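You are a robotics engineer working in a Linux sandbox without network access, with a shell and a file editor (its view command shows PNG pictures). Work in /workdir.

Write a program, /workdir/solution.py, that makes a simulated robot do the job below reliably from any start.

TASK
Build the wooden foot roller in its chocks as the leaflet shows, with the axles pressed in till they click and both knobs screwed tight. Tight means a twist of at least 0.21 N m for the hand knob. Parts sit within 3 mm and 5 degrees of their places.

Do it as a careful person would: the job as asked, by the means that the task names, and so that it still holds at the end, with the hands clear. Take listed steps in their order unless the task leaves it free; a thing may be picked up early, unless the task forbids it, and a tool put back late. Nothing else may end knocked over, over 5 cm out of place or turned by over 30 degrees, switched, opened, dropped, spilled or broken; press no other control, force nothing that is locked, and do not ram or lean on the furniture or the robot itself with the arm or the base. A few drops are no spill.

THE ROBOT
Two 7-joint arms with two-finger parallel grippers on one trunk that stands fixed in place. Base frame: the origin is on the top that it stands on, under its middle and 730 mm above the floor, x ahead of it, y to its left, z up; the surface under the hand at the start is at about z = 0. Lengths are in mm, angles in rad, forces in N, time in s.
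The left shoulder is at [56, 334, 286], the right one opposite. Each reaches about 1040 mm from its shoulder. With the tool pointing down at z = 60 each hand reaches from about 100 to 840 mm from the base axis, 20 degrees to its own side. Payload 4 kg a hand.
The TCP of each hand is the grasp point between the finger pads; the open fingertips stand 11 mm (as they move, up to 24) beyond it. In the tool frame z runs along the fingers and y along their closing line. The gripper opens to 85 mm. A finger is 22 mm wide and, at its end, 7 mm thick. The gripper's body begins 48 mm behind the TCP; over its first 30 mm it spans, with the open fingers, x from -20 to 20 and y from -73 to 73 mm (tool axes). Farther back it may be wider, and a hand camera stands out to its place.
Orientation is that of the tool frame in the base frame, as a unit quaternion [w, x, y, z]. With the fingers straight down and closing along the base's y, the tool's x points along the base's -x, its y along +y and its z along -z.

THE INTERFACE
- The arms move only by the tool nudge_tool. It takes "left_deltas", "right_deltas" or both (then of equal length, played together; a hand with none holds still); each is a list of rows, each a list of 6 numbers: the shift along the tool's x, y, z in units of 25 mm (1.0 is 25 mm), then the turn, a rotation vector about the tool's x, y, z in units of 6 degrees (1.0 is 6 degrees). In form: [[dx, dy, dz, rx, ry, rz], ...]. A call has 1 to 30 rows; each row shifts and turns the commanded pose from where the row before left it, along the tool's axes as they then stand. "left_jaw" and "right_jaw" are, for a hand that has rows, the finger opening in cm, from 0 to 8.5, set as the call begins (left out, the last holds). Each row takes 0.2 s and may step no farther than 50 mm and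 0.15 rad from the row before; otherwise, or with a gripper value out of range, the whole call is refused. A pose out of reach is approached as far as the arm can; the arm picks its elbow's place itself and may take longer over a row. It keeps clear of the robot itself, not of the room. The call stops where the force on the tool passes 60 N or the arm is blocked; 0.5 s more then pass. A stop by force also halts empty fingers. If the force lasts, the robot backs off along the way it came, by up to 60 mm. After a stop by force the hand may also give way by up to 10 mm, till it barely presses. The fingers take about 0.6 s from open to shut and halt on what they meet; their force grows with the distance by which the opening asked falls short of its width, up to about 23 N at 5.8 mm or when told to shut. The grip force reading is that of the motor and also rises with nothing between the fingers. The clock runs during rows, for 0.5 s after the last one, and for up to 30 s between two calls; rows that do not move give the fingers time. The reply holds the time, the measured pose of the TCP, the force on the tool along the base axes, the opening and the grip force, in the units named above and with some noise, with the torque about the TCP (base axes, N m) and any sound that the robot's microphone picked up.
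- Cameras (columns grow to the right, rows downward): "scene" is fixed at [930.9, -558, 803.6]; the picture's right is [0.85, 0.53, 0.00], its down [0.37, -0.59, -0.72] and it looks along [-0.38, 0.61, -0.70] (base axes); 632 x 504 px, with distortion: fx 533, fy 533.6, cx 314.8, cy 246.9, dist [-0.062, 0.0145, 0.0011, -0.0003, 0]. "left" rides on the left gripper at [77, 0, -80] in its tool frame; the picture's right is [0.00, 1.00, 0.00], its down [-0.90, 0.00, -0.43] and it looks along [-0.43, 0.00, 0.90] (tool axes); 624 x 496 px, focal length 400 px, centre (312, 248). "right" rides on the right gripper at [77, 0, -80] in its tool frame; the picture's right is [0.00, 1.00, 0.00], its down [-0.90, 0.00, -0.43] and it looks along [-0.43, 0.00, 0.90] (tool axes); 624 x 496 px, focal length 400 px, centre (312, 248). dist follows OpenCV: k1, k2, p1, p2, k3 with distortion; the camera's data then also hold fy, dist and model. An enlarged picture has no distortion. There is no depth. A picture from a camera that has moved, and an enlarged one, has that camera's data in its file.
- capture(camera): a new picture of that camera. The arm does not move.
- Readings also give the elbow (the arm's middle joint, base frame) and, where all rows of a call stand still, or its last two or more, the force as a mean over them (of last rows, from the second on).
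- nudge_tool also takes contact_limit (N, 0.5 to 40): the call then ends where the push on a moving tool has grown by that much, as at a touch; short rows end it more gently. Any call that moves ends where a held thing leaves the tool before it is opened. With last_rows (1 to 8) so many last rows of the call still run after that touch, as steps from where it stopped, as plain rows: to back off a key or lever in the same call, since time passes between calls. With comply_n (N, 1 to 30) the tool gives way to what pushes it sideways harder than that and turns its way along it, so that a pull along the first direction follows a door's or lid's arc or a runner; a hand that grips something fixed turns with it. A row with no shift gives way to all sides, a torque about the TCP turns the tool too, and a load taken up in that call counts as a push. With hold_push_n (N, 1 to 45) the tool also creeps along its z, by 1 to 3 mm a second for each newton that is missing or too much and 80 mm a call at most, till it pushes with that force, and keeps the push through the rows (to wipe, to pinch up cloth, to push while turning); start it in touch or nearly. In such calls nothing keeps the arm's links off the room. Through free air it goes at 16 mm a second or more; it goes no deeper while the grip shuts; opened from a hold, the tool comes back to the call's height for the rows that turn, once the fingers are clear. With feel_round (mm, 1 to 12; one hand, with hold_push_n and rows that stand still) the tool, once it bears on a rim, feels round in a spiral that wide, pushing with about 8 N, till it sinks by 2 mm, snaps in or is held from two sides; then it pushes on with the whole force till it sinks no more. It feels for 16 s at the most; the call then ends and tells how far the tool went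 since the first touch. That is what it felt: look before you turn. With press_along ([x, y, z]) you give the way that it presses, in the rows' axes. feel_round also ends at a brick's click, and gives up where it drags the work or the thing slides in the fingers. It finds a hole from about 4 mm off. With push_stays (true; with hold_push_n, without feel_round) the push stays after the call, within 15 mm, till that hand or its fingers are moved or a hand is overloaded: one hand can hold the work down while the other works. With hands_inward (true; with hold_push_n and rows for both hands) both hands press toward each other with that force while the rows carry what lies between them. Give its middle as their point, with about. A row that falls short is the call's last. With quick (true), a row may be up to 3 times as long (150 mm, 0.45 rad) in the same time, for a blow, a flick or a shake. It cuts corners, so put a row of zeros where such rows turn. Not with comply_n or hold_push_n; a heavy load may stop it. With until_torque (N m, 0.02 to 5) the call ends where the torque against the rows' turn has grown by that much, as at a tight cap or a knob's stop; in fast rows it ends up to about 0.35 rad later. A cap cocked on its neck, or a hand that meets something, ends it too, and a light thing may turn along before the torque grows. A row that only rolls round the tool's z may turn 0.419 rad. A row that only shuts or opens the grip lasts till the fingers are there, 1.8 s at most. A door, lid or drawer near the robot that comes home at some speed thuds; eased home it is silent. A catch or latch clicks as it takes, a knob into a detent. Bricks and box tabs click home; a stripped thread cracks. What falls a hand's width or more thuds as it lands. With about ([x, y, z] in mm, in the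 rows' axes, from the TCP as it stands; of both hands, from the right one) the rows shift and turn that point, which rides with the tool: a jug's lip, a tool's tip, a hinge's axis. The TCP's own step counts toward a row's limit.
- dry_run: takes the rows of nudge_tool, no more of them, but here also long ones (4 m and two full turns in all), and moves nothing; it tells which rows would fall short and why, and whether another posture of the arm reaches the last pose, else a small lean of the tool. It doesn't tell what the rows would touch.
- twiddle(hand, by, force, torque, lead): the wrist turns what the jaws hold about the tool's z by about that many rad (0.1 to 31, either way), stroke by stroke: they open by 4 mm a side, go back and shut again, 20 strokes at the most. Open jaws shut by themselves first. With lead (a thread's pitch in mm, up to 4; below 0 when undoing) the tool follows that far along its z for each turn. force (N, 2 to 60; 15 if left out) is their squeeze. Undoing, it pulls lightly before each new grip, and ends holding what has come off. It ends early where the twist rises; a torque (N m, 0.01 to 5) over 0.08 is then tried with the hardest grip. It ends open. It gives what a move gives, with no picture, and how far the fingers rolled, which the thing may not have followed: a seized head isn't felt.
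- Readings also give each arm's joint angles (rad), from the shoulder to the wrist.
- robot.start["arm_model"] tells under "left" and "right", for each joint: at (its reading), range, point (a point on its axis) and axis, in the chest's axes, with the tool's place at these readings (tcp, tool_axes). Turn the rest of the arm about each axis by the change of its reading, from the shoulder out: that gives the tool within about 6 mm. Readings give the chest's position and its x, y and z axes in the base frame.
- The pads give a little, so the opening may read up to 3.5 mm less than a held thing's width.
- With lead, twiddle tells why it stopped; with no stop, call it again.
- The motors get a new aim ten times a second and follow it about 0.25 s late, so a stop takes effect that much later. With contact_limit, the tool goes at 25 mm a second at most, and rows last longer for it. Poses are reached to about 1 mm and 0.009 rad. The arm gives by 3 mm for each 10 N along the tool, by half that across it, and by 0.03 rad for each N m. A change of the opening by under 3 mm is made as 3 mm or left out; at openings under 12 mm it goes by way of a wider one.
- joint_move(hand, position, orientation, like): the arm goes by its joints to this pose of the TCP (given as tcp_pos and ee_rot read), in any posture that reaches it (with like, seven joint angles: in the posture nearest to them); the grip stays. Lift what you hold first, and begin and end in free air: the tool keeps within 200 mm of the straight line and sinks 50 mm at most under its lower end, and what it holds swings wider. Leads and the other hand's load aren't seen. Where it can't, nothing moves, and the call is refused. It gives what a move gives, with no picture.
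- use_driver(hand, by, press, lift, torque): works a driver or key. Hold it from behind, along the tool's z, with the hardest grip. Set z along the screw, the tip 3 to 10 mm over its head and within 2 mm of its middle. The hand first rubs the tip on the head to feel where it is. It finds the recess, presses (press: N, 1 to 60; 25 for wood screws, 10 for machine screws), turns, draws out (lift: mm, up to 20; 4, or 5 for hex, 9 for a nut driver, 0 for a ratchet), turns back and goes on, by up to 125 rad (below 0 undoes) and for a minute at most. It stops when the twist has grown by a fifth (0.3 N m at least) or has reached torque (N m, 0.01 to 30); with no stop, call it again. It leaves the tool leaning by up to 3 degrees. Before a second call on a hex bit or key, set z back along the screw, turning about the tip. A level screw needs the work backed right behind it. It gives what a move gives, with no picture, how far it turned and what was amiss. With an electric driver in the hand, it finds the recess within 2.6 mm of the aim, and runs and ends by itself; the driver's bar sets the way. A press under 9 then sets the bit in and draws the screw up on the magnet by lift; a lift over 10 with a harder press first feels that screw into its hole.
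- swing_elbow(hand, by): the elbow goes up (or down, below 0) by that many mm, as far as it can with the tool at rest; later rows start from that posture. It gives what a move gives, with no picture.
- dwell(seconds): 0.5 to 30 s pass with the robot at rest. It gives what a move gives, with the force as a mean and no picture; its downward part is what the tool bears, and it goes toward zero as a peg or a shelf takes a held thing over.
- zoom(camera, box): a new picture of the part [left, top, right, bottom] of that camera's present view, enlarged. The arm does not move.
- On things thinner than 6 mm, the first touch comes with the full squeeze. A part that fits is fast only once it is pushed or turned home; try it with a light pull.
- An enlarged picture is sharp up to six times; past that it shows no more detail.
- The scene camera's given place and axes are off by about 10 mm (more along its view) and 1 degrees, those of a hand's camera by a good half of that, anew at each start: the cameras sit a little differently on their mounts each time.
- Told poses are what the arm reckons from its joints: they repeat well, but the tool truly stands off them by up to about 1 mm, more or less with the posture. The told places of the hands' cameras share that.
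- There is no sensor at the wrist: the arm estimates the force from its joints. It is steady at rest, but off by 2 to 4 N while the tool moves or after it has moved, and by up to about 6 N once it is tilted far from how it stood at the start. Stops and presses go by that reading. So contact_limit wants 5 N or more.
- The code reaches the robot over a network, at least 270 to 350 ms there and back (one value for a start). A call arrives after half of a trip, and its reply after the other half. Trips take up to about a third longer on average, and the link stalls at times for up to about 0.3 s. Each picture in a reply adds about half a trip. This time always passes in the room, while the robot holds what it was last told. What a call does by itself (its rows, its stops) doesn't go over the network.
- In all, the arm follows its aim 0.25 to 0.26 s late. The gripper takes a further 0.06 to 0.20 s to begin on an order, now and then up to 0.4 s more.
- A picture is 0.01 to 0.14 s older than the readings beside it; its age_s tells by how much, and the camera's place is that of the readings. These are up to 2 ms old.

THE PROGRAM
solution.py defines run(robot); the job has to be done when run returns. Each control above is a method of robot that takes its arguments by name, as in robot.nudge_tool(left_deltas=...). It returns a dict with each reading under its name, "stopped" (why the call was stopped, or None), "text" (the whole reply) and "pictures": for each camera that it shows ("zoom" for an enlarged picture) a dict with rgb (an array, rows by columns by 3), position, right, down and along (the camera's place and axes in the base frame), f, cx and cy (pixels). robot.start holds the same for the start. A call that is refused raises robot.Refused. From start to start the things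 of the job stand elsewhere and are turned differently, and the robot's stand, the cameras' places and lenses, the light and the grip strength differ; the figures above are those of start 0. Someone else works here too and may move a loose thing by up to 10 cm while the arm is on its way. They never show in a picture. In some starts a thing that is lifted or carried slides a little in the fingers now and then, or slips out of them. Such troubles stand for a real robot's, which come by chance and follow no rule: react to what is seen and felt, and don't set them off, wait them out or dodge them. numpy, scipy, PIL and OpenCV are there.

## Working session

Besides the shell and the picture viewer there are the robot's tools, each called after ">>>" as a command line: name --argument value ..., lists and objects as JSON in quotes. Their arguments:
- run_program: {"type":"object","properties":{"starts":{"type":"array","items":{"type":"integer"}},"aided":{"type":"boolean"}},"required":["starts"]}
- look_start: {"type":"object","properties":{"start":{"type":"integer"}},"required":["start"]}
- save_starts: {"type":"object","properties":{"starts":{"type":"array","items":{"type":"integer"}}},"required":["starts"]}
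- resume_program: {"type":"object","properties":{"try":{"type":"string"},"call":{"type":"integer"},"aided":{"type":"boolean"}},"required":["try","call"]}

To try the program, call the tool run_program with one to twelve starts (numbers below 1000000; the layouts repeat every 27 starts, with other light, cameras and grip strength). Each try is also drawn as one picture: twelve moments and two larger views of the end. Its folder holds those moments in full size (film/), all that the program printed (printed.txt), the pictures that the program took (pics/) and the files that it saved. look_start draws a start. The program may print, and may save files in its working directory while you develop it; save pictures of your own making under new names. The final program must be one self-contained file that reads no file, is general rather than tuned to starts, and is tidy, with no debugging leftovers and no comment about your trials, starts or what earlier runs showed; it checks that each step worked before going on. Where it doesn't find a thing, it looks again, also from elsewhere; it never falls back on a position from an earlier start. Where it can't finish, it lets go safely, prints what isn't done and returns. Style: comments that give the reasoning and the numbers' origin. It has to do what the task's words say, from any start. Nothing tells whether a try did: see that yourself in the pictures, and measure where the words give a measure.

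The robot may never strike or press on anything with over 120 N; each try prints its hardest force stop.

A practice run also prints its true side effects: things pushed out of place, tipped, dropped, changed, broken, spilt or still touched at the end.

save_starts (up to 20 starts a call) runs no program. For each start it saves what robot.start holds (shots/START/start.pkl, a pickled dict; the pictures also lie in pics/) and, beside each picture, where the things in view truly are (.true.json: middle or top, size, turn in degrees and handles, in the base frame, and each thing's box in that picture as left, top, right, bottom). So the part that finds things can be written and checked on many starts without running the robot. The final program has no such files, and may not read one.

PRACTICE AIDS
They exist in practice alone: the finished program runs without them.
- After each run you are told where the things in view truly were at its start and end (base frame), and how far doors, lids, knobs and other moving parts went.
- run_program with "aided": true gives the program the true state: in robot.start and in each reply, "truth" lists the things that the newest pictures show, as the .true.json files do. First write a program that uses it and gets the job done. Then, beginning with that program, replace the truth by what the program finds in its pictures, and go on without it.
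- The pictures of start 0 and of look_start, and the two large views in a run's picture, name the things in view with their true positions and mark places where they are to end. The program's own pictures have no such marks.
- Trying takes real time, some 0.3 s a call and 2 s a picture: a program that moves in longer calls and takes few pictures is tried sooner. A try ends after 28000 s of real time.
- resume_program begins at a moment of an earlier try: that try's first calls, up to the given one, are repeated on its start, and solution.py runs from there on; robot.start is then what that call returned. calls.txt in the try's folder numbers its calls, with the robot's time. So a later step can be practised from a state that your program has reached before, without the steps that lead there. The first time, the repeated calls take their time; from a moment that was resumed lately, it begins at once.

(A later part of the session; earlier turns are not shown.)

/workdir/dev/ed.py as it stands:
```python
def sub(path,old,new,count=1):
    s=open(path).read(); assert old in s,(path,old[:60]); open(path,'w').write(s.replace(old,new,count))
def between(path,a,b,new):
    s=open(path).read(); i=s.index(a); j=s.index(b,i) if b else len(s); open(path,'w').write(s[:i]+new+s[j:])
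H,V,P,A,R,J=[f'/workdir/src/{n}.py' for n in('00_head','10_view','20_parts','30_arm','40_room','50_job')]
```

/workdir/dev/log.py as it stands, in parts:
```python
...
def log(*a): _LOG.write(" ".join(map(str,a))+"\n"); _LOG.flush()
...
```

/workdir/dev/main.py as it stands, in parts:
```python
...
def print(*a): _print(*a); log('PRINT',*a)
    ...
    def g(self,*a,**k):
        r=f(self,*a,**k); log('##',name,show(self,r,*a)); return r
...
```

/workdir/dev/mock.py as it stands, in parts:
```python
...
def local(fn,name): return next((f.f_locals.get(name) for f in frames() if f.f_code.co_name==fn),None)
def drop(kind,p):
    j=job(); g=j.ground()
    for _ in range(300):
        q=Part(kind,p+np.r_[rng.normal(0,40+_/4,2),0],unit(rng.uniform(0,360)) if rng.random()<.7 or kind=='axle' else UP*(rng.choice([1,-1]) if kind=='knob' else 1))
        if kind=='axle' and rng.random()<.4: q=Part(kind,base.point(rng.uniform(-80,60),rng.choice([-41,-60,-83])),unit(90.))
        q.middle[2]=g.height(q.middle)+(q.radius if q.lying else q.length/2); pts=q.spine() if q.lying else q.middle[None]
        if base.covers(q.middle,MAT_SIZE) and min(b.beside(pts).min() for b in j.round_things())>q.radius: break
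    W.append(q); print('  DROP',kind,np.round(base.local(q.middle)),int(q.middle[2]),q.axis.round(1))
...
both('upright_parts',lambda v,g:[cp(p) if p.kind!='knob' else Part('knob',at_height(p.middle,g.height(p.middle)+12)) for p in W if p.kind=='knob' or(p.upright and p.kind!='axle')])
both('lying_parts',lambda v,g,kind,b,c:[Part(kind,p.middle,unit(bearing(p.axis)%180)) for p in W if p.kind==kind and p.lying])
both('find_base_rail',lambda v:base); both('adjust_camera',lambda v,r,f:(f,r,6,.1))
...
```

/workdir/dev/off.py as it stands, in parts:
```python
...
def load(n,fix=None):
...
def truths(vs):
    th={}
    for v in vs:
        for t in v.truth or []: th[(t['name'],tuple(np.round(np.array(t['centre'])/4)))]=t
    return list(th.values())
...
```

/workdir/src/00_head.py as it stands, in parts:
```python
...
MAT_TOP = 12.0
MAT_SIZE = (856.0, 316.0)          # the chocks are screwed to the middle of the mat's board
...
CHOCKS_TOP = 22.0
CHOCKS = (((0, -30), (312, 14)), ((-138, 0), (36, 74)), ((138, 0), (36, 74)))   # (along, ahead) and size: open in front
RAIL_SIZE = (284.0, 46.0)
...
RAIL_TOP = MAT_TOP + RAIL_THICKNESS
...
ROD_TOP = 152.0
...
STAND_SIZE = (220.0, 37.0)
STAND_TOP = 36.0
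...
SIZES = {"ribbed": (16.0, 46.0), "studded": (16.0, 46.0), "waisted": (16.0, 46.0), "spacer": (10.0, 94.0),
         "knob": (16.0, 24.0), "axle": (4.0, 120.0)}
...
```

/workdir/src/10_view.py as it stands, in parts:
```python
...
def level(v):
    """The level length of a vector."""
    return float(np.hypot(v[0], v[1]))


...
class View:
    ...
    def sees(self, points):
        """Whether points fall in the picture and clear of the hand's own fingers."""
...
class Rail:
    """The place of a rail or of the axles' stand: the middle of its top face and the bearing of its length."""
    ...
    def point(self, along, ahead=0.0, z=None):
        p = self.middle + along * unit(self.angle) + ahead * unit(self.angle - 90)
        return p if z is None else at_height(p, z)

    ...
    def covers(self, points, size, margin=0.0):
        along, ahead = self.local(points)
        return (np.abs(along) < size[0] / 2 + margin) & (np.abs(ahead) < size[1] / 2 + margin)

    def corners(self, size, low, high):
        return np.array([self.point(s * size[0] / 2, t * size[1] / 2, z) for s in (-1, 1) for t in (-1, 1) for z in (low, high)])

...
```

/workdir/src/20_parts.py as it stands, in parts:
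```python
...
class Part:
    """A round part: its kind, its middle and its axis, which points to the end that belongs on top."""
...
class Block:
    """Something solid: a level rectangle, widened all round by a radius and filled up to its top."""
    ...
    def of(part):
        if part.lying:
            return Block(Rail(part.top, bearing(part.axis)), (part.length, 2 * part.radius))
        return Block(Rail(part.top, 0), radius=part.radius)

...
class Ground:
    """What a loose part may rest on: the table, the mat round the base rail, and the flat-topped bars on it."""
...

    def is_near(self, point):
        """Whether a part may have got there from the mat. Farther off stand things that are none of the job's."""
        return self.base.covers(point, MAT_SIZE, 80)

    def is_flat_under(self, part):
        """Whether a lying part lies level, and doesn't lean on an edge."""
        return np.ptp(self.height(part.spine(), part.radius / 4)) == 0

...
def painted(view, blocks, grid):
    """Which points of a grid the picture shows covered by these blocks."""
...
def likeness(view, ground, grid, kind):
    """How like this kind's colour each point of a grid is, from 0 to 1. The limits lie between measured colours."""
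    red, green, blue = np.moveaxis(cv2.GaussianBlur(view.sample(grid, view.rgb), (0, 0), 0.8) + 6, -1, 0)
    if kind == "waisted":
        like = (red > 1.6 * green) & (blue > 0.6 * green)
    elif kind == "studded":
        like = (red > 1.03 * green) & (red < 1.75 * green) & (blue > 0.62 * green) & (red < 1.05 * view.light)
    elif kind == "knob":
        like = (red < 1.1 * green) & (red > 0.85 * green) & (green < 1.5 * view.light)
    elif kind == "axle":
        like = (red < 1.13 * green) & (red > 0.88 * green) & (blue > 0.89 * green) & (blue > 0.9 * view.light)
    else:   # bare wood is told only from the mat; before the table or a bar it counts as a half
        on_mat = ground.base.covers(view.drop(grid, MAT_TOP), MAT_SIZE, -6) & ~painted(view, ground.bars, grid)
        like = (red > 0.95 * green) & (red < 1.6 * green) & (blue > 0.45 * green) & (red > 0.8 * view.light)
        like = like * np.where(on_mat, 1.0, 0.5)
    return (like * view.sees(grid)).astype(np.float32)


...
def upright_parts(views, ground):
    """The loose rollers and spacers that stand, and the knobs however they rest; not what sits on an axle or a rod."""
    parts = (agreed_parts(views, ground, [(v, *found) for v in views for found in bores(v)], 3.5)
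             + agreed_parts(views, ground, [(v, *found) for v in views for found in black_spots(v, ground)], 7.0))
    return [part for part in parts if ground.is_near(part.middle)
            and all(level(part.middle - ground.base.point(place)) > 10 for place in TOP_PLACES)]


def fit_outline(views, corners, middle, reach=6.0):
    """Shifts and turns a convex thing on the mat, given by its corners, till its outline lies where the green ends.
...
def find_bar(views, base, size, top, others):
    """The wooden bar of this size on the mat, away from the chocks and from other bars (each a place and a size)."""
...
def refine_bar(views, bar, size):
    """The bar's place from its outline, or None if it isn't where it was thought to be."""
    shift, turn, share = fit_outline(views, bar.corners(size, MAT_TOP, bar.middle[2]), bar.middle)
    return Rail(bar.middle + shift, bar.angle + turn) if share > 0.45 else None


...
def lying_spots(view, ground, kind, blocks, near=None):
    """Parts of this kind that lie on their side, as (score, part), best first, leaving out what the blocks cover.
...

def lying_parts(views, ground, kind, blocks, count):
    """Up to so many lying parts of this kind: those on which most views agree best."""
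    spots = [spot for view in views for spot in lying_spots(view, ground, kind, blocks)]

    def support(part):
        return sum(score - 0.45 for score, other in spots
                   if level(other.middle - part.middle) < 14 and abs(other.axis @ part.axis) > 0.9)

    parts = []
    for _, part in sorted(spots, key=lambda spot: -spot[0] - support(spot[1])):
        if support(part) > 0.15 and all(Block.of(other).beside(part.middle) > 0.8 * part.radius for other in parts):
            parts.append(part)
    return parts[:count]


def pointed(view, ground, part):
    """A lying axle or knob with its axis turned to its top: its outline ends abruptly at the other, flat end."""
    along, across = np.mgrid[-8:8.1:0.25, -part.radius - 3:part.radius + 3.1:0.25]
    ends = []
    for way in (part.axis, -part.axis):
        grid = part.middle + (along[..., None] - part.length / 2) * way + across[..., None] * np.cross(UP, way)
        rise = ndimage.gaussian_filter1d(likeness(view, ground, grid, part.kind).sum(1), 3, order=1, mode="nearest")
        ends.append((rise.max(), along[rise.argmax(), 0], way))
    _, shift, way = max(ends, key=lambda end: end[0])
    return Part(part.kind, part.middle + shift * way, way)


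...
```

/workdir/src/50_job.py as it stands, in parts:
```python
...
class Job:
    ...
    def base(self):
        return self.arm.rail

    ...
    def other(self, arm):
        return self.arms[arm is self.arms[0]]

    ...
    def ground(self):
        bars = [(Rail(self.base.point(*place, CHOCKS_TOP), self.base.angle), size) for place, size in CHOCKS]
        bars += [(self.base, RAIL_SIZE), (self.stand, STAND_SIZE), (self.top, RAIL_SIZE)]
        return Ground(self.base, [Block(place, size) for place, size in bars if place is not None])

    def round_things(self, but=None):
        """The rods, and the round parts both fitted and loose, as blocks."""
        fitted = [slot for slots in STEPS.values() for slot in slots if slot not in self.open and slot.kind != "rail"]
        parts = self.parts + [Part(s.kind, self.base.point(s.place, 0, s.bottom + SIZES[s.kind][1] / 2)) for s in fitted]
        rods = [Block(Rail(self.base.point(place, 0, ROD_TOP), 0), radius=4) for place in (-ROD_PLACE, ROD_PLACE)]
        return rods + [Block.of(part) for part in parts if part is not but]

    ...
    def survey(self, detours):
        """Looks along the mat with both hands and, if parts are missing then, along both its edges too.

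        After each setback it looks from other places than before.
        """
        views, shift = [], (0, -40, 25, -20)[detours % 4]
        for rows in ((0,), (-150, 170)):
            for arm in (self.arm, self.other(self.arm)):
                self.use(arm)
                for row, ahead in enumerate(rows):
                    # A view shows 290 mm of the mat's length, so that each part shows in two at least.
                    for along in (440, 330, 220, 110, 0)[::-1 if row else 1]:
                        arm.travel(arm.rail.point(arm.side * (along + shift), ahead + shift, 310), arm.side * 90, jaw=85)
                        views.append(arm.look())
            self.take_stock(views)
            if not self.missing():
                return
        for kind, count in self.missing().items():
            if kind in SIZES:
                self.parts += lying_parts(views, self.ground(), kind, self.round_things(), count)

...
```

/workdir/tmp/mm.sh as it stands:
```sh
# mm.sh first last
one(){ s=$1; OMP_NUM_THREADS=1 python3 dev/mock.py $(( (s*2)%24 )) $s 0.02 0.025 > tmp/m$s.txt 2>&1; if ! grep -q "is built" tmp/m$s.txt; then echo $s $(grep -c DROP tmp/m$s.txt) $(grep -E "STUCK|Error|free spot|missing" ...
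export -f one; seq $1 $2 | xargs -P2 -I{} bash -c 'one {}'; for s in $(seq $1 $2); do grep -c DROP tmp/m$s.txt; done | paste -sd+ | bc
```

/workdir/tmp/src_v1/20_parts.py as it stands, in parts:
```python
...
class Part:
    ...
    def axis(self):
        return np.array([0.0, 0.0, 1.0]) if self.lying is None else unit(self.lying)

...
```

View /workdir/tmp/o.png

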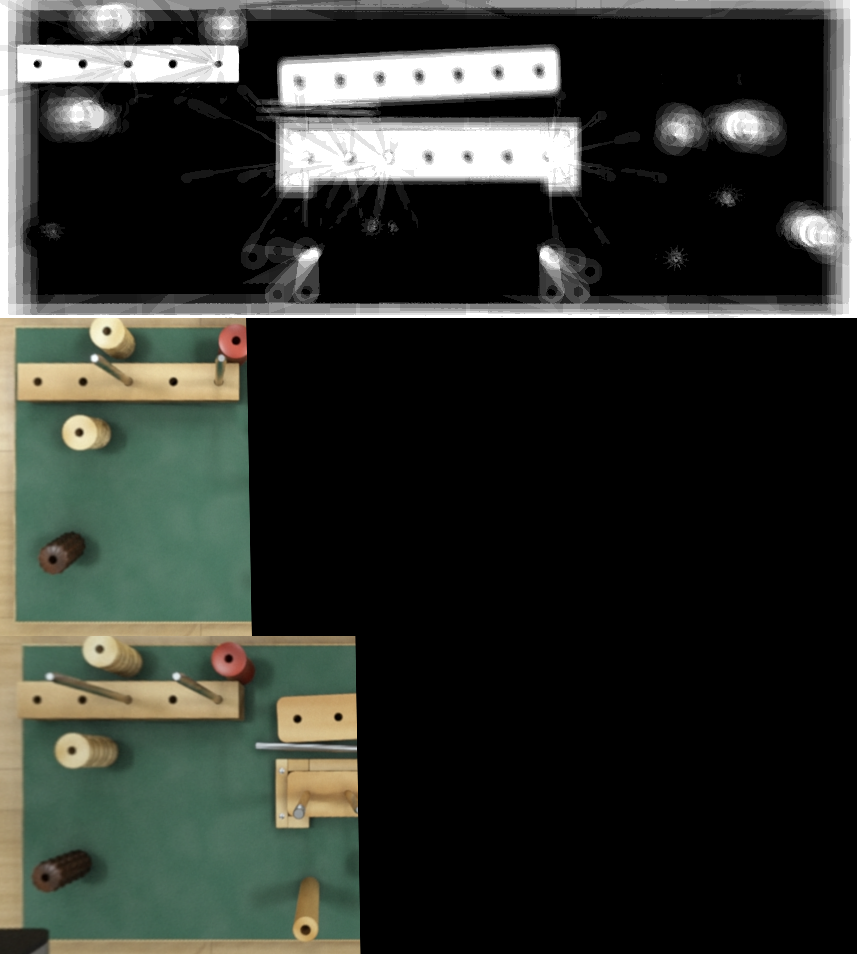

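```bash
cd /workdir && cat > tmp/e1.py <<'E'
import sys; sys.path.insert(0,'dev')
from off import *
import off,re
def surv(run):
    out=[];cur=[]
    for l in open(f'runs/{run}/log.txt'):
        if 'PIC' in l and 'survey' in l: cur.append(re.search(r'v\d+',l)[0])
        if l.startswith('## survey'): out.append(cur); cur=[]
    return out
if __name__=='__main__':
  _r=refine_bar
  def rb(views,bar,size):
    f=fit_outline(views,bar.corners(size,MAT_TOP,bar.middle[2]),bar.middle); print('   ',size,bar.middle.round(),bar.angle,round(f[2],2),end=''); return _r(views,bar,size)
  off.refine_bar=rb
  for run in ('019_start37','019_start30','019_start49','019_start32','018_start29'):
   for ns in surv(run)[:3]:
    vs=[load(f'runs/{run}/{n}') for n in ns]; b=vs[-1].rail; print(run,len(vs),end='')
    top=find_bar(vs,b,RAIL_SIZE,RAIL_TOP,[]); print(find_bar(vs,b,STAND_SIZE,STAND_TOP,[(top,RAIL_SIZE)]) is not None)
E
cp tmp/e1.py dev/sv.py; python3 tmp/e1.py
```

```text
019_start37 10    (284.0, 46.0) [450. -83.  28.] 93.0 0.79    (220.0, 37.0) [ 438. -374.   36.] 90.0 0.64True
019_start37 30    (284.0, 46.0) [450. -86.  28.] 93.0 0.56    (220.0, 37.0) [ 438. -377.   36.] 90.0 0.44False
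019_start37 30    (284.0, 46.0) [450. -83.  28.] 93.0 0.66    (220.0, 37.0) [ 438. -377.   36.] 90.0 0.57True
019_start30 30    (284.0, 46.0) [ 418. -101.   28.] 81.0 0.65    (220.0, 37.0) [ 436. -374.   36.] 90.0 0.54True
019_start30 30    (284.0, 46.0) [ 418. -101.   28.] 81.0 0.66    (220.0, 37.0) [ 436. -377.   36.] 90.0 0.51True
019_start30 30    (284.0, 46.0) [ 418. -101.   28.] 81.0 0.71    (220.0, 37.0) [ 436. -377.   36.] 90.0 0.53True
019_start49 10    (284.0, 46.0) [424. -74.  28.] 90.0 0.89    (220.0, 37.0) [ 439. -374.   36.] 90.0 0.73True
019_start49 30    (284.0, 46.0) [423. -75.  28.] 90.0 0.73    (220.0, 37.0) [ 438. -378.   36.] 90.0 0.59True
019_start49 30    (284.0, 46.0) [426. -75.  28.] 90.0 0.75    (220.0, 37.0) [ 438. -378.   36.] 90.0 0.61True
019_start32 30    (284.0, 46.0) [373. -73.  28.] 90.0 0.78    (220.0, 37.0) [ 388. -373.   36.] 90.0 0.53True
019_start32 30    (284.0, 46.0) [373. -76.  28.] 90.0 0.66    (220.0, 37.0) [ 388. -376.   36.] 90.0 0.62True
019_start32 30    (284.0, 46.0) [373. -76.  28.] 90.0 0.66    (220.0, 37.0) [ 388. -376.   36.] 90.0 0.65True
018_start29 10    (284.0, 46.0) [424.  26.  28.] 90.0 0.92    (220.0, 37.0) [ 439. -274.   36.] 90.0 0.71True
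018_start29 30    (284.0, 46.0) [422.  26.  28.] 90.0 0.81    (220.0, 37.0) [ 437. -277.   36.] 90.0 0.65True
018_start29 30    (284.0, 46.0) [422.  26.  28.] 90.0 0.78    (220.0, 37.0) [ 437. -277.   36.] 90.0 0.65True
```

```bash
cd /workdir && cat > tmp/p1.py <<'E'
from ed import *
sub(P,"if share > 0.45 else None","if share > 0.3 else None")
between(P,"    else:   # bare wood is told only","    return (like * view.sees(grid))",'''    else:   # bare wood is told well from the mat, and from the duller table; before a bar it counts as a half
        under = view.drop(grid, MAT_TOP)
        on_mat, table = (ground.base.covers(under, MAT_SIZE, margin) for margin in (-6, 36))
        table &= ~on_mat & view.sees(grid) & (red > green)
        like = (red > 0.95 * green) & (red < 1.6 * green) & (blue > 0.4 * green) & (red > 0.8 * view.light)
        beside = np.clip(((red - blue) / np.median((red - blue)[table]) - 1.05) / 0.3, 0, 1) if table.any() else 0.5
        like = like * np.where(painted(view, ground.bars, grid), 0.5, np.where(on_mat, 1.0, beside))
''')
between(P,"    def is_near(self","    def is_flat_under",'''    def is_near(self, point):
        """Whether a part may have got there from the mat. The table ends 43 mm ahead of it."""
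        return self.base.covers(point, MAT_SIZE, 100) and self.base.local(point)[1] < MAT_SIZE[1] / 2 + 45

''')
between(P,"def lying_parts(","def pointed(",'''def lying_parts(views, ground, kind, blocks, count, doubted):
    """Up to so many lying parts of this kind: those on which most views agree best.

    Far behind the mat the leaflet's drawings may mimic them, so such places count less, as do those tried in vain.
    """
    spots = [spot for view in views for spot in lying_spots(view, ground, kind, blocks)]

    def support(part):
        return sum(score - 0.45 for score, other in spots
                   if level(other.middle - part.middle) < 14 and abs(other.axis @ part.axis) > 0.9)

    def merit(spot):
        score, part = spot
        doubts = sum(level(place - part.middle) < 25 for place in doubted) + 2 * (not ground.base.covers(part.middle, MAT_SIZE, 50))
        return (score + support(part)) / 2 ** doubts

    parts = []
    for _, part in sorted(spots, key=merit, reverse=True):
        if support(part) > 0.15 and all(Block.of(other).beside(part.middle) > 0.8 * part.radius for other in parts):
            parts.append(part)
    return parts[:count]


''')
sub(J,"self.round_things(), count)","self.round_things(), count, [place for place, _ in self.failed])")
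sub('dev/mock.py',"lambda v,g,kind,b,c:","lambda v,g,kind,b,c,d:")
E
PYTHONPATH=dev python3 tmp/p1.py; cat tmp/v1.py
```

```text
import sys; sys.path.insert(0,'dev')
from off import *
def stock(vs):
    b=vs[0].rail; top=find_bar(vs,b,RAIL_SIZE,RAIL_TOP,[]); st=find_bar(vs,b,STAND_SIZE,STAND_TOP,[(top,RAIL_SIZE)] if top else [])
    bars=[Block(Rail(at_height(b.middle,22),b.angle),CHOCKS_SIZE),Block(b,RAIL_SIZE)]+[Block(x,s) for x,s in((top,RAIL_SIZE),(st,STAND_SIZE)) if x]
    return Ground(b,bars)
def sets():
    out={k:v for k,v in surveys().items()}
    for d in('014_start27','014_start33'):
        vs=[load(x[:-4]) for x in sorted(glob.glob('runs/'+d+'/v*.pkl'))[:42]]; out[d]=[v for v in vs if v.d['tag']=='survey'][:30]
    out['014_36']=[load(x[:-4]) for x in sorted(glob.glob('runs/014_start36/v*.pkl'))[-30:]]
    for d in('28','29','39'): out['015_'+d]=[load(x[:-4]) for x in sorted(glob.glob('runs/015_start'+d+'/v*.pkl'))[-30:]]
    return out
if __name__=='__main__':
  for k,vs in list(sets().items())[int(sys.argv[1])::2]:
    t0=time.time(); g=stock(vs); ps=upright_parts(vs,g); T=[t for t in truths(vs) if 'roller' in t['name'] or t['name']=='spacer']
    near=lambda p:min(T,key=lambda t:level(np.array(t['centre'])-p.middle)+50*(t['name'][:4]!=p.kind[:4]))
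    err=lambda p:np.linalg.norm(np.array(near(p)['centre'])-p.middle)
    print(k,len(g.bars),'up',len(ps),'knobs',sum(p.kind=='knob' for p in ps),'bad',[(p.kind,p.middle.round().tolist()) for p in ps if p.kind!='knob' and err(p)>4])
    bl=[Block.of(p) for p in ps]+[Block(Rail(g.base.point(s,0,ROD_TOP),0),radius=4) for s in(-122,122)]
    need=collections.Counter(ribbed=4,studded=4,waisted=2,spacer=2,axle={'014_36':1,'015_28':2,'015_29':2,'015_39':1}.get(k,0))-collections.Counter(p.kind for p in ps)
    for kind,n in need.items():
        for p in lying_parts(vs,g,kind,bl,n):
            v=min((v for v in vs if v.sees(p.middle+(p.length/2+14)*unit(np.arange(0,360,30))).all()),key=lambda v:level(v.pos-p.middle)); sc,q=sight_lying(v,g,p,bl)
            e='' if kind=='axle' else f"err {level(np.array(near(p)['centre'])-p.middle):.0f} {q and level(np.array(near(p)['centre'])-q.middle):.0f} tilt {near(p)['tilt']}" if q else 'LOST'
            print('   ',kind,n,np.round(g.base.local(p.middle)),int(p.middle[2]),f'{bearing(p.axis):.0f}',f'sight {sc:.2f}',q and round(bearing(q.axis)),e,'' if g.is_flat_under(p) else 'leans')
    for p in ps:
        if p.kind=='knob':
            v=min((v for v in vs if v.sees(p.middle+(p.length/2+14)*unit(np.arange(0,360,30))).all()),key=lambda v:level(v.pos-p.middle)); q=sight_knob(v,g,p)
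            if q is None or not q.upright: print('    knob',np.round(g.base.local(p.middle)),q and q.axis.round(1),'off',round(level(v.pos-p.middle)))
```

```bash
cd /workdir && cat > tmp/v2.py <<'E'
# lying-part detector on logged surveys: args = run:surveyindex ...
import sys; sys.path.insert(0,'dev')
from off import *
from sv import surv
import off
def ground(vs):
    b=vs[-1].rail; top=find_bar(vs,b,RAIL_SIZE,RAIL_TOP,[]); st=find_bar(vs,b,STAND_SIZE,STAND_TOP,[(top,RAIL_SIZE)] if top else [])
    bars=[(Rail(b.point(*p,CHOCKS_TOP),b.angle),s) for p,s in CHOCKS]+[(b,RAIL_SIZE),(st,STAND_SIZE),(top,RAIL_SIZE)]
    return Ground(b,[Block(p,s) for p,s in bars if p is not None])
if __name__=='__main__':
 for a in sys.argv[1:]:
    run,i=a.split(':'); vs=[load(f'runs/{run}/{n}') for n in surv(run)[int(i)]]; g=ground(vs); b=g.base; T=truths(vs)
    bl=[Block.of(Part(t['name'].split()[0],t['centre'])) for t in T if t['name'].split()[0] in SIZES and not 45<t['tilt']<135]+[Block.of(p) for p in upright_parts(vs,g) if p.kind=='knob']+[Block(Rail(b.point(s,0,ROD_TOP),0),radius=4) for s in(-122,122)]
    print(a,'truth',[(t['name'][:4],np.round(b.local(t['centre'])).astype(int).tolist(),round(t['centre'][2])) for t in T if 45<t['tilt']<135])
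    for kind in('spacer','studded','ribbed','waisted','axle'):
        sp=[s for v in vs for s in lying_spots(v,g,kind,bl)]; off.lying_spots=lambda v,*a:sp if v is vs[0] else []
        sup=lambda p:sum(s-.45 for s,o in sp if level(o.middle-p.middle)<14 and abs(o.axis@p.axis)>.9)
        print('   ',kind,[(np.round(b.local(p.middle)).astype(int).tolist(),round(sup(p),1)) for p in lying_parts(vs,g,kind,bl,3,[])],flush=True)
E
(timeout 570 python3 tmp/v2.py 019_start32:4 019_start30:0 019_start30:2 > tmp/a.txt 2>&1 & timeout 570 python3 tmp/v2.py 018_start29:4 019_start49:3 019_start37:1 > tmp/b.txt 2>&1; wait); cat tmp/a.txt tmp/b.txt | sed 's/np.float64//g'
```

```text
019_start32:4 truth [('ribb', [-100, 64], 27), ('ribb', [-320, -190], 15), ('spac', [-81, 190], 14), ('stud', [-895, 1187], -715)]
    spacer [([-81, 189], 2.5), ([207, -252], 0.7)]
    studded [([-80, -227], 0.3), ([37, -246], 0.3)]
    ribbed [([-101, 58], 2.8), ([-318, -201], 0.5), ([329, 177], 0.3)]
    waisted []
    axle []
019_start30:0 truth [('stud', [-354, -201], 15)]
    spacer [([218, -241], 0.6)]
    studded [([-353, -202], 1.6), ([-32, -171], 0.2), ([-68, -227], 0.3)]
    ribbed [([73, -228], 0.5), ([-393, -226], 0.2)]
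    waisted []
    axle []
019_start30:2 truth [('stud', [-198, 41], 27), ('stud', [-354, -201], 15)]
    spacer [([211, -237], 0.4)]
    studded [([-198, 40], 3.1), ([-352, -202], 1.7), ([-65, -226], 0.3)]
    ribbed [([-355, -174], 0.2), ([67, -238], 0.4), ([-394, -223], 0.2)]
    waisted []
    axle []
018_start29:4 truth [('stud', [61, 93], 27), ('stud', [329, 40], 27)]
    spacer [([-477, -121], 0.2)]
    studded [([328, 38], 3.3), ([62, 92], 2.4)]
    ribbed [([-450, -115], 0.3), ([67, 95], 0.2), ([-24, -255], 0.3)]
    waisted []
    axle []
019_start49:3 truth [('stud', [189, -62], 27)]
    spacer [([350, -205], 0.2), ([-440, 23], 0.2), ([234, -235], 0.4)]
    studded [([189, -61], 4.2), ([-45, -241], 0.2)]
    ribbed [([-448, 55], 0.5), ([102, -243], 0.5), ([-449, -236], 0.4)]
    waisted []
    axle []
019_start37:1 truth []
    spacer [([117, -241], 0.5)]
    studded [([-23, -173], 0.4)]
    ribbed [([-149, -173], 0.3), ([-453, 57], 0.2), ([113, -48], 0.2)]
    waisted []
    axle [([-111, -49], 1.5)]
```

```bash
cd /workdir && ls && wc -l src/* && cat build.sh && cat src/00_head.py src/10_view.py
```

```text
__pycache__
build.sh
dev
pics
runs
shots
solution.py
src
start0
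tmp
tools_m.py
   93 src/00_head.py
  282 src/10_view.py
  411 src/20_parts.py
  261 src/30_arm.py
  111 src/40_room.py
  519 src/50_job.py
 1677 total
#!/bin/bash
# build.sh [extra dev files...]  -> solution.py
cd /workdir; cat src/*.py "$@" > solution.py; python3 -m py_compile solution.py && wc -l solution.py
"""Builds the wooden foot roller as its leaflet shows.

Lengths are in mm and angles in degrees, in the robot's base frame, unless a name or a comment says otherwise.
"""
import collections
import functools
import itertools

import cv2
import numpy as np
from scipy import ndimage
from scipy.optimize import least_squares
from scipy.spatial.transform import Rotation

# ---------------------------------------------------------------------------
# The kit. Its sizes are measured from pictures; where things stand is found anew each time.
# ---------------------------------------------------------------------------

MAT_TOP = 12.0
MAT_SIZE = (856.0, 316.0)          # the chocks are screwed to the middle of the mat's board
CHOCKS_SIZE = (312.0, 74.0)
CHOCKS_TOP = 22.0
CHOCKS = (((0, -30), (312, 14)), ((-138, 0), (36, 74)), ((138, 0), (36, 74)))   # (along, ahead) and size: open in front
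RAIL_SIZE = (284.0, 46.0)
RAIL_THICKNESS = 16.0
RAIL_TOP = MAT_TOP + RAIL_THICKNESS
PITCH = 40.0
AXLE_PLACES = (-80.0, -40.0, 0.0, 40.0, 80.0)
ROD_PLACE = 122.0
TOP_PLACES = (-ROD_PLACE,) + AXLE_PLACES + (ROD_PLACE,)
BASE_HOLE_RADIUS = 4.0
TOP_HOLE_RADIUS = 4.55
BORE_RADIUS = 4.3
ROD_TOP = 152.0
AXLE_TOP = 136.0                   # the same in the stand and, pressed home, in the rail
STAND_SIZE = (220.0, 37.0)
STAND_TOP = 36.0
STAND_HOLE_RADIUS = 4.4
STAND_PLACES = (-90.0, -45.0, 0.0, 45.0, 90.0)

# The round parts, each with its radius and its length.
SIZES = {"ribbed": (16.0, 46.0), "studded": (16.0, 46.0), "waisted": (16.0, 46.0), "spacer": (10.0, 94.0),
         "knob": (16.0, 24.0), "axle": (4.0, 120.0)}
ONE_WAY_UP = ("knob", "axle")      # a knob's top is domed, an axle's tapered; the others fit either way
RIB_PITCH = 46.0 / 6

# The leaflet's steps 2 to 7. A slot is a kind of part, its place along the base rail and the height of its underside.
Slot = collections.namedtuple("Slot", "kind place bottom")
LOWER_ROLLERS = ("ribbed", "studded", "waisted", "studded", "ribbed")
UPPER_ROLLERS = ("studded", "ribbed", "waisted", "ribbed", "studded")
SPACER_TOP = RAIL_TOP + SIZES["spacer"][1]
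STEPS = {
    "axles": [Slot("axle", place, AXLE_TOP - SIZES["axle"][1]) for place in AXLE_PLACES],
    "lower rollers": [Slot(kind, place, RAIL_TOP) for kind, place in zip(LOWER_ROLLERS, AXLE_PLACES)],
    "upper rollers": [Slot(kind, place, RAIL_TOP + SIZES[kind][1]) for kind, place in zip(UPPER_ROLLERS, AXLE_PLACES)],
    "spacers": [Slot("spacer", place, RAIL_TOP) for place in (-ROD_PLACE, ROD_PLACE)],
    "top rail": [Slot("rail", 0.0, SPACER_TOP)],
    "knobs": [Slot("knob", place, SPACER_TOP + RAIL_THICKNESS) for place in (-ROD_PLACE, ROD_PLACE)],
}
KNOB_CUP = 6.7                     # how far a rod goes into a knob before their threads meet
THREAD_PITCH = 1.25                # M8

UP = np.array([0.0, 0.0, 1.0])
GREEN = 0.17   # log(green / red) is 0.2 to 0.45 on the mat, about 0 on the knobs and under 0 on all else

# ---------------------------------------------------------------------------
# The hand, in its tool frame
# ---------------------------------------------------------------------------

CAMERA_POS = np.array([77.0, 0.0, -79.4])
CAMERA_AXES = Rotation.from_euler("zy", [90, -25.48], degrees=True).as_matrix()   # right, down, along
PALM = 48.0                        # how far behind the TCP the body begins
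WRIST = 310.0                      # how far behind the TCP the wrist bends
GRIP_DEPTH = 16.0                  # how far beyond the TCP the pads take a part: 8 mm short of their ends
SLIDE = 24.0                       # how far a part is allowed to have slid down in the fingers


def fingertip(gap):
    """How far the fingertips stand beyond the TCP: they swing on 57 mm links, from 11 mm when wide open."""
    return float(np.sqrt(57.15 ** 2 - (gap / 2 - 5.1) ** 2) - 32.2)


def finger_hulls(gap):
    """The corners of the fingers and their links, as four convex pieces."""
    g, tip = gap / 2, fingertip(gap)
    knuckle = 60 + 0.155 * gap
    finger = [(11, g, tip), (11, g + 7, tip), (11, g + 15, tip - 36), (11, g, tip - 38)]
    links = [(13, g, tip - 38), (13, g + 15, tip - 36), (14, g + 32, tip - 42), (16, knuckle, -78), (20, 8, -78),
             (20, g - 2, tip - 46)]
    return [np.array([(sx * x, sy * y, z) for x, y, z in piece for sx in (-1, 1)], float)
            for piece in (finger, links) for sy in (-1, 1)]


# ---------------------------------------------------------------------------
# Pictures
# ---------------------------------------------------------------------------

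def unit(degrees):
    """The level unit vector(s) at this bearing."""
    a = np.radians(degrees)
    return np.stack([np.cos(a), np.sin(a), np.zeros_like(a)], -1)


def bearing(v):
    return float(np.degrees(np.arctan2(v[1], v[0])))


def level(v):
    """The level length of a vector."""
    return float(np.hypot(v[0], v[1]))


def at_height(p, z):
    return np.array([p[0], p[1], z], float)


def wrap(degrees, period=360.0):
    return (degrees + period / 2) % period - period / 2


def nearest_rotation(m):
    u, _, vt = np.linalg.svd(m)
    return u @ vt


class View:
    """One picture of a hand's camera, with the camera's corrected place."""

    def __init__(self, picture, gap, fix=np.zeros(6)):
        self.rgb = np.asarray(picture["rgb"], np.float32)
        self.red = np.ascontiguousarray(self.rgb[..., 0])   # wood, paint and stain all reflect red best
        soft = cv2.GaussianBlur(self.rgb, (0, 0), 0.8) + 6.0
        self.green = np.log(soft[..., 1] / soft[..., 0])
        mat = soft[..., 1][self.green > GREEN]
        self.light = float(np.median(mat)) if mat.size > 2000 else 105.0   # the mat's green, as a yardstick for brightness
        self.told_rot = nearest_rotation(np.array([picture[k] for k in ("right", "down", "along")], float).T)
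        self.told_pos = np.array(picture["position"], float)
        self.f = float(picture["f"])
        self.centre = np.array([picture["cx"], picture["cy"]], float)
        # The camera's axes are told ten times finer than the tool's quaternion, so the tool's come from them.
        self.tool_rot = self.told_rot @ CAMERA_AXES.T
        self.tool_pos = self.told_pos - self.tool_rot @ CAMERA_POS
        self.gap = gap
        self.correct(fix)

    def correct(self, fix):
        """Applies the mount's error: a shift (mm) and a rotation vector (rad) in the camera's axes."""
        self.pos = self.told_pos + self.told_rot @ fix[:3]
        self.rot = self.told_rot @ Rotation.from_rotvec(fix[3:]).as_matrix()
        self._open = None

    def pixel(self, points):
        q = (np.asarray(points, float) - self.pos) @ self.rot
        return q[..., :2] / np.maximum(q[..., 2:], 1.0) * self.f + self.centre

    def ray(self, pixels):
        q = (np.asarray(pixels, float) - self.centre) / self.f
        return np.concatenate([q, np.ones_like(q[..., :1])], -1) @ self.rot.T

    def drop(self, point, z):
        """Where the line of sight through a point meets the height z."""
        d = np.asarray(point, float) - self.pos
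        return self.pos + d * (z - self.pos[2]) / d[..., 2:]

    def sample(self, points, image):
        uv = self.pixel(points).astype(np.float32)
        grid = uv.reshape(-1, uv.shape[-2], 2) if uv.ndim > 1 else uv.reshape(1, 1, 2)
        out = cv2.remap(image, grid, None, cv2.INTER_LINEAR, borderMode=cv2.BORDER_CONSTANT)
        return out.reshape(uv.shape[:-1] + image.shape[2:])

    def sees(self, points):
        """Whether points fall in the picture and clear of the hand's own fingers."""
        if self._open is None:
            mask = np.ones(self.red.shape, np.uint8)
            for corners in finger_hulls(self.gap):
                uv = self.pixel(self.tool_pos + corners @ self.tool_rot.T)
                cv2.fillConvexPoly(mask, cv2.convexHull(np.clip(uv, -1e4, 1e4).astype(np.int32)), 0)
            self._open = cv2.erode(mask, np.ones((7, 7), np.uint8)).astype(np.float32)
        return self.sample(points, self._open) > 0.99

    def mm_per_pixel(self, point):
        return float(np.linalg.norm(point - self.pos)) / self.f

    def plan(self, z, step=1.0, reach=480.0):
        """The points of a level grid at the height z that covers what the picture shows near the camera."""
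        h, w = self.red.shape
        rays = self.ray([[0, 0], [w, 0], [w, h], [0, h]])
        rays[:, 2] = np.minimum(rays[:, 2], -0.05)
        xy = (rays * (z - self.pos[2]) / rays[:, 2:])[:, :2].clip(-reach, reach) + self.pos[:2]
        x, y = np.meshgrid(*(np.arange(a, b + step, step) for a, b in zip(xy.min(0), xy.max(0))), indexing="ij")
        return np.dstack([x, y, np.full_like(x, z)])


def patch(centre, half, step=1.0):
    """The points of a level square grid round a point."""
    x, y = np.meshgrid(*[np.arange(-half, half + step, step)] * 2, indexing="ij")
    return np.dstack([x, y, 0 * x]) + centre


def peaks(score, least, apart):
    """The indices of a map's local maxima over a threshold, best first."""
    top = (score >= least) & (score >= ndimage.maximum_filter(score, apart))
    return sorted(zip(*np.nonzero(top)), key=lambda ij: -score[ij])


def dark_spots(view, grid, least=0.25):
    """The points of a 1 mm grid where something the size of a bore is darker than all round it, darkest first."""
    shade = np.log(view.sample(grid, view.red) + 8.0)
    inside = cv2.GaussianBlur(shade, (0, 0), 1.6)
    outside = cv2.GaussianBlur(shade, (0, 0), 1.2)
    ring = np.stack([np.roll(outside, np.rint(7 * u[:2]).astype(int), (0, 1)) for u in unit(np.arange(0, 360, 30))])
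    # The second darkest of twelve places on the ring counts, so that a rod may cross it.
    score = (np.partition(ring, 1, axis=0)[1] - inside) * view.sees(grid)
    return [grid[ij] for ij in peaks(score, least, 7)]


def fit_circle(view, centre, radius, slack=2.0, sign=1, gamma=1.0):
    """Fits a level circle to the edge round a dark spot (a bright one with sign -1).

    Gives its middle, its radius and the share of the rim that lies on it within half a pixel or 0.3 mm.
    """
    spokes = unit(np.arange(0, 360, 7.5))
    middle = np.array(centre, float)
    pixel = view.mm_per_pixel(middle)
    tolerance = max(0.3, 0.5 * pixel)
    fitted = radius
    for reach in (slack, 0.6 * slack, 0.4 * slack):
        steps = np.arange(max(radius - reach - 1, 0.2), radius + reach + 1, 0.05)
        profile = view.sample(middle + spokes[:, None] * steps[:, None], view.red) ** gamma
        slope = sign * ndimage.gaussian_filter1d(profile, 12 * pixel + 2, axis=1, order=1, mode="nearest")
        slope[:, np.abs(steps - radius) > reach + 0.3] = -np.inf
        edge = steps[slope.argmax(1)]
        terms = np.c_[spokes[:, :2], np.ones(len(spokes))]
        weight = np.ones(len(spokes))
        for _ in range(8):
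            fit = np.linalg.lstsq(terms * weight[:, None], edge * weight, rcond=None)[0]
            miss = edge - terms @ fit
            weight = 1 / (1 + (miss / tolerance) ** 2)
        middle[:2] += fit[:2]
        fitted = fit[2]
    return middle, float(fitted), float(np.mean(np.abs(miss) < tolerance))


# ---------------------------------------------------------------------------
# The rails, by their holes
# ---------------------------------------------------------------------------

class Rail:
    """The place of a rail or of the axles' stand: the middle of its top face and the bearing of its length."""

    def __init__(self, middle, angle):
        self.middle = np.array(middle, float)
        self.angle = 90 + wrap(angle - 90, 180)   # a rail is the same both ways round; its length points left

    def point(self, along, ahead=0.0, z=None):
        p = self.middle + along * unit(self.angle) + ahead * unit(self.angle - 90)
        return p if z is None else at_height(p, z)

    def local(self, points):
        """Gives (along, ahead) of points."""
        d = np.asarray(points) - self.middle
        return d @ unit(self.angle), d @ unit(self.angle - 90)

    def covers(self, points, size, margin=0.0):
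        along, ahead = self.local(points)
        return (np.abs(along) < size[0] / 2 + margin) & (np.abs(ahead) < size[1] / 2 + margin)

    def corners(self, size, low, high):
        return np.array([self.point(s * size[0] / 2, t * size[1] / 2, z) for s in (-1, 1) for t in (-1, 1) for z in (low, high)])

    @staticmethod
    def through(places, points):
        """The rail whose holes at these places along it lie nearest to the points."""
        slope, middle = np.polyfit(places, np.array(points), 1)
        way = unit(bearing(slope))
        return Rail(np.mean(points, 0) - np.mean(places) * way, bearing(slope))


def measure_hole(view, guess, radius, slack=2.0):
    """The middle of a hole of this radius in wood near the guess, or None."""
    if not view.sees(guess + (radius + 2) * unit(np.arange(0, 360, 45))).all():
        return None
    middle, fitted, share = fit_circle(view, guess, radius, slack)
    ring = view.sample(middle + (radius + 2) * unit(np.arange(0, 360, 30)), view.red)
    core = view.sample(middle + 0.4 * radius * unit(np.arange(0, 360, 60)), view.red)
    good = share > 0.85 and abs(fitted - radius) < 0.8 and core.mean() < 0.6 * np.median(ring)
    return middle if good else None


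def hole_rows(view, z, radius):
    """Rows of holes 40 mm apart at the height z, each as a list of (whole pitches from its first, middle)."""
    holes = [measure_hole(view, spot, radius) for spot in dark_spots(view, view.plan(z))]
    holes = np.array([h for h in holes if h is not None]).reshape(-1, 3)
    rows = {}
    for a, b in itertools.combinations(holes, 2):
        if abs(level(b - a) - PITCH) > 1.6:
            continue
        way = (b - a) / level(b - a)
        along, aside = (holes - a) @ way, np.cross(holes - a, way)[:, 2]
        count = np.rint(along / level(b - a))
        # The allowance grows with the distance, and takes in the outer holes' 2 mm wider pitch.
        on = (np.abs(aside) < 1 + 0.02 * np.abs(along)) & (np.abs(along - count * level(b - a)) < 2.5 + 0.02 * np.abs(along))
        members = np.nonzero(on & (np.abs(count) < 7))[0]
        members = members[np.argsort(count[members])]
        rows[frozenset(members)] = [(int(count[i] - count[members[0]]), holes[i]) for i in members]
    return sorted(rows.values(), key=len, reverse=True)


def find_base_rail(view):
    """The rail in the chocks: just five holes in a row, and the chocks' wood beside all its four corners."""
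    for row in hole_rows(view, RAIL_TOP, BASE_HOLE_RADIUS):
        if [n for n, _ in row] == [0, 1, 2, 3, 4]:
            rail = Rail.through(AXLE_PLACES, [p for _, p in row])
            corners = np.array([rail.point(s, t, 22) for s in (-137, 137) for t in (-29, 29)])
            if view.sees(corners).all() and (view.sample(corners, view.green) < GREEN / 2).all():
                return rail
    return None


def find_top_rail(view, z=RAIL_TOP):
    """The loose rail: seven holes in a row, of which the outer ones and three more must show."""
    for row in hole_rows(view, z, TOP_HOLE_RADIUS):
        if len(row) >= 5 and row[-1][0] == 6:
            return Rail.through([TOP_PLACES[n] for n, _ in row], [p for _, p in row])
    return None


def holes_near(view, rail, places, radius):
    """A rail's holes that show within half a pitch of where they are expected, by their places along it."""
    found = {}
    for place in places:
        for spot in dark_spots(view, patch(rail.point(place), 27)):
            middle = measure_hole(view, spot, radius) if level(spot - rail.point(place)) < 19 else None
            if middle is not None:
                found[place] = middle
    return found


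def empty_holes(view, stand, places):
    """Those of the stand's holes that show empty.

    The dark foot of an axle may pass for a hole, but its shaft darkens the wood round it by a quarter or more.
    """
    rings = {place: view.sample(hole + 7.5 * unit(np.arange(0, 360, 15)), view.red)
             for place, hole in holes_near(view, stand, places, STAND_HOLE_RADIUS).items()}
    return [place for place, ring in rings.items() if ring.min() > 0.83 * np.median(ring)]


def adjust_camera(views, rail, fix):
    """Solves for the camera's mounting error and the base rail's place together (a bundle adjustment).

    Gives the error, the rail, how many views showed three holes or more, and the misfit in pixels.
    """
    sightings = []
    for view in views:
        view.correct(fix)
        holes = holes_near(view, rail, AXLE_PLACES, BASE_HOLE_RADIUS)
        if len(holes) >= 3:
            sightings.append((view, list(holes), view.pixel(np.array(list(holes.values())))))
    if not sightings:
        return fix, rail, 0, np.inf

    def misfit(x):
        guess = Rail([x[6], x[7], RAIL_TOP], x[8])
        parts = [x[:3] / 25, x[3:6] / 0.045]   # a weak pull to the told mount: five times its stated error per pixel
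        for view, places, pixels in sightings:
            view.correct(x[:6])
            parts.append((view.pixel(np.array([guess.point(s) for s in places])) - pixels).ravel())
        return np.concatenate(parts)

    x = least_squares(misfit, np.r_[fix, rail.middle[:2], rail.angle], loss="soft_l1", f_scale=0.4, x_scale="jac").x
    error = float(np.sqrt(np.mean(misfit(x)[6:] ** 2)))
    return x[:6], Rail([x[6], x[7], RAIL_TOP], x[8]), len(sightings), error
```

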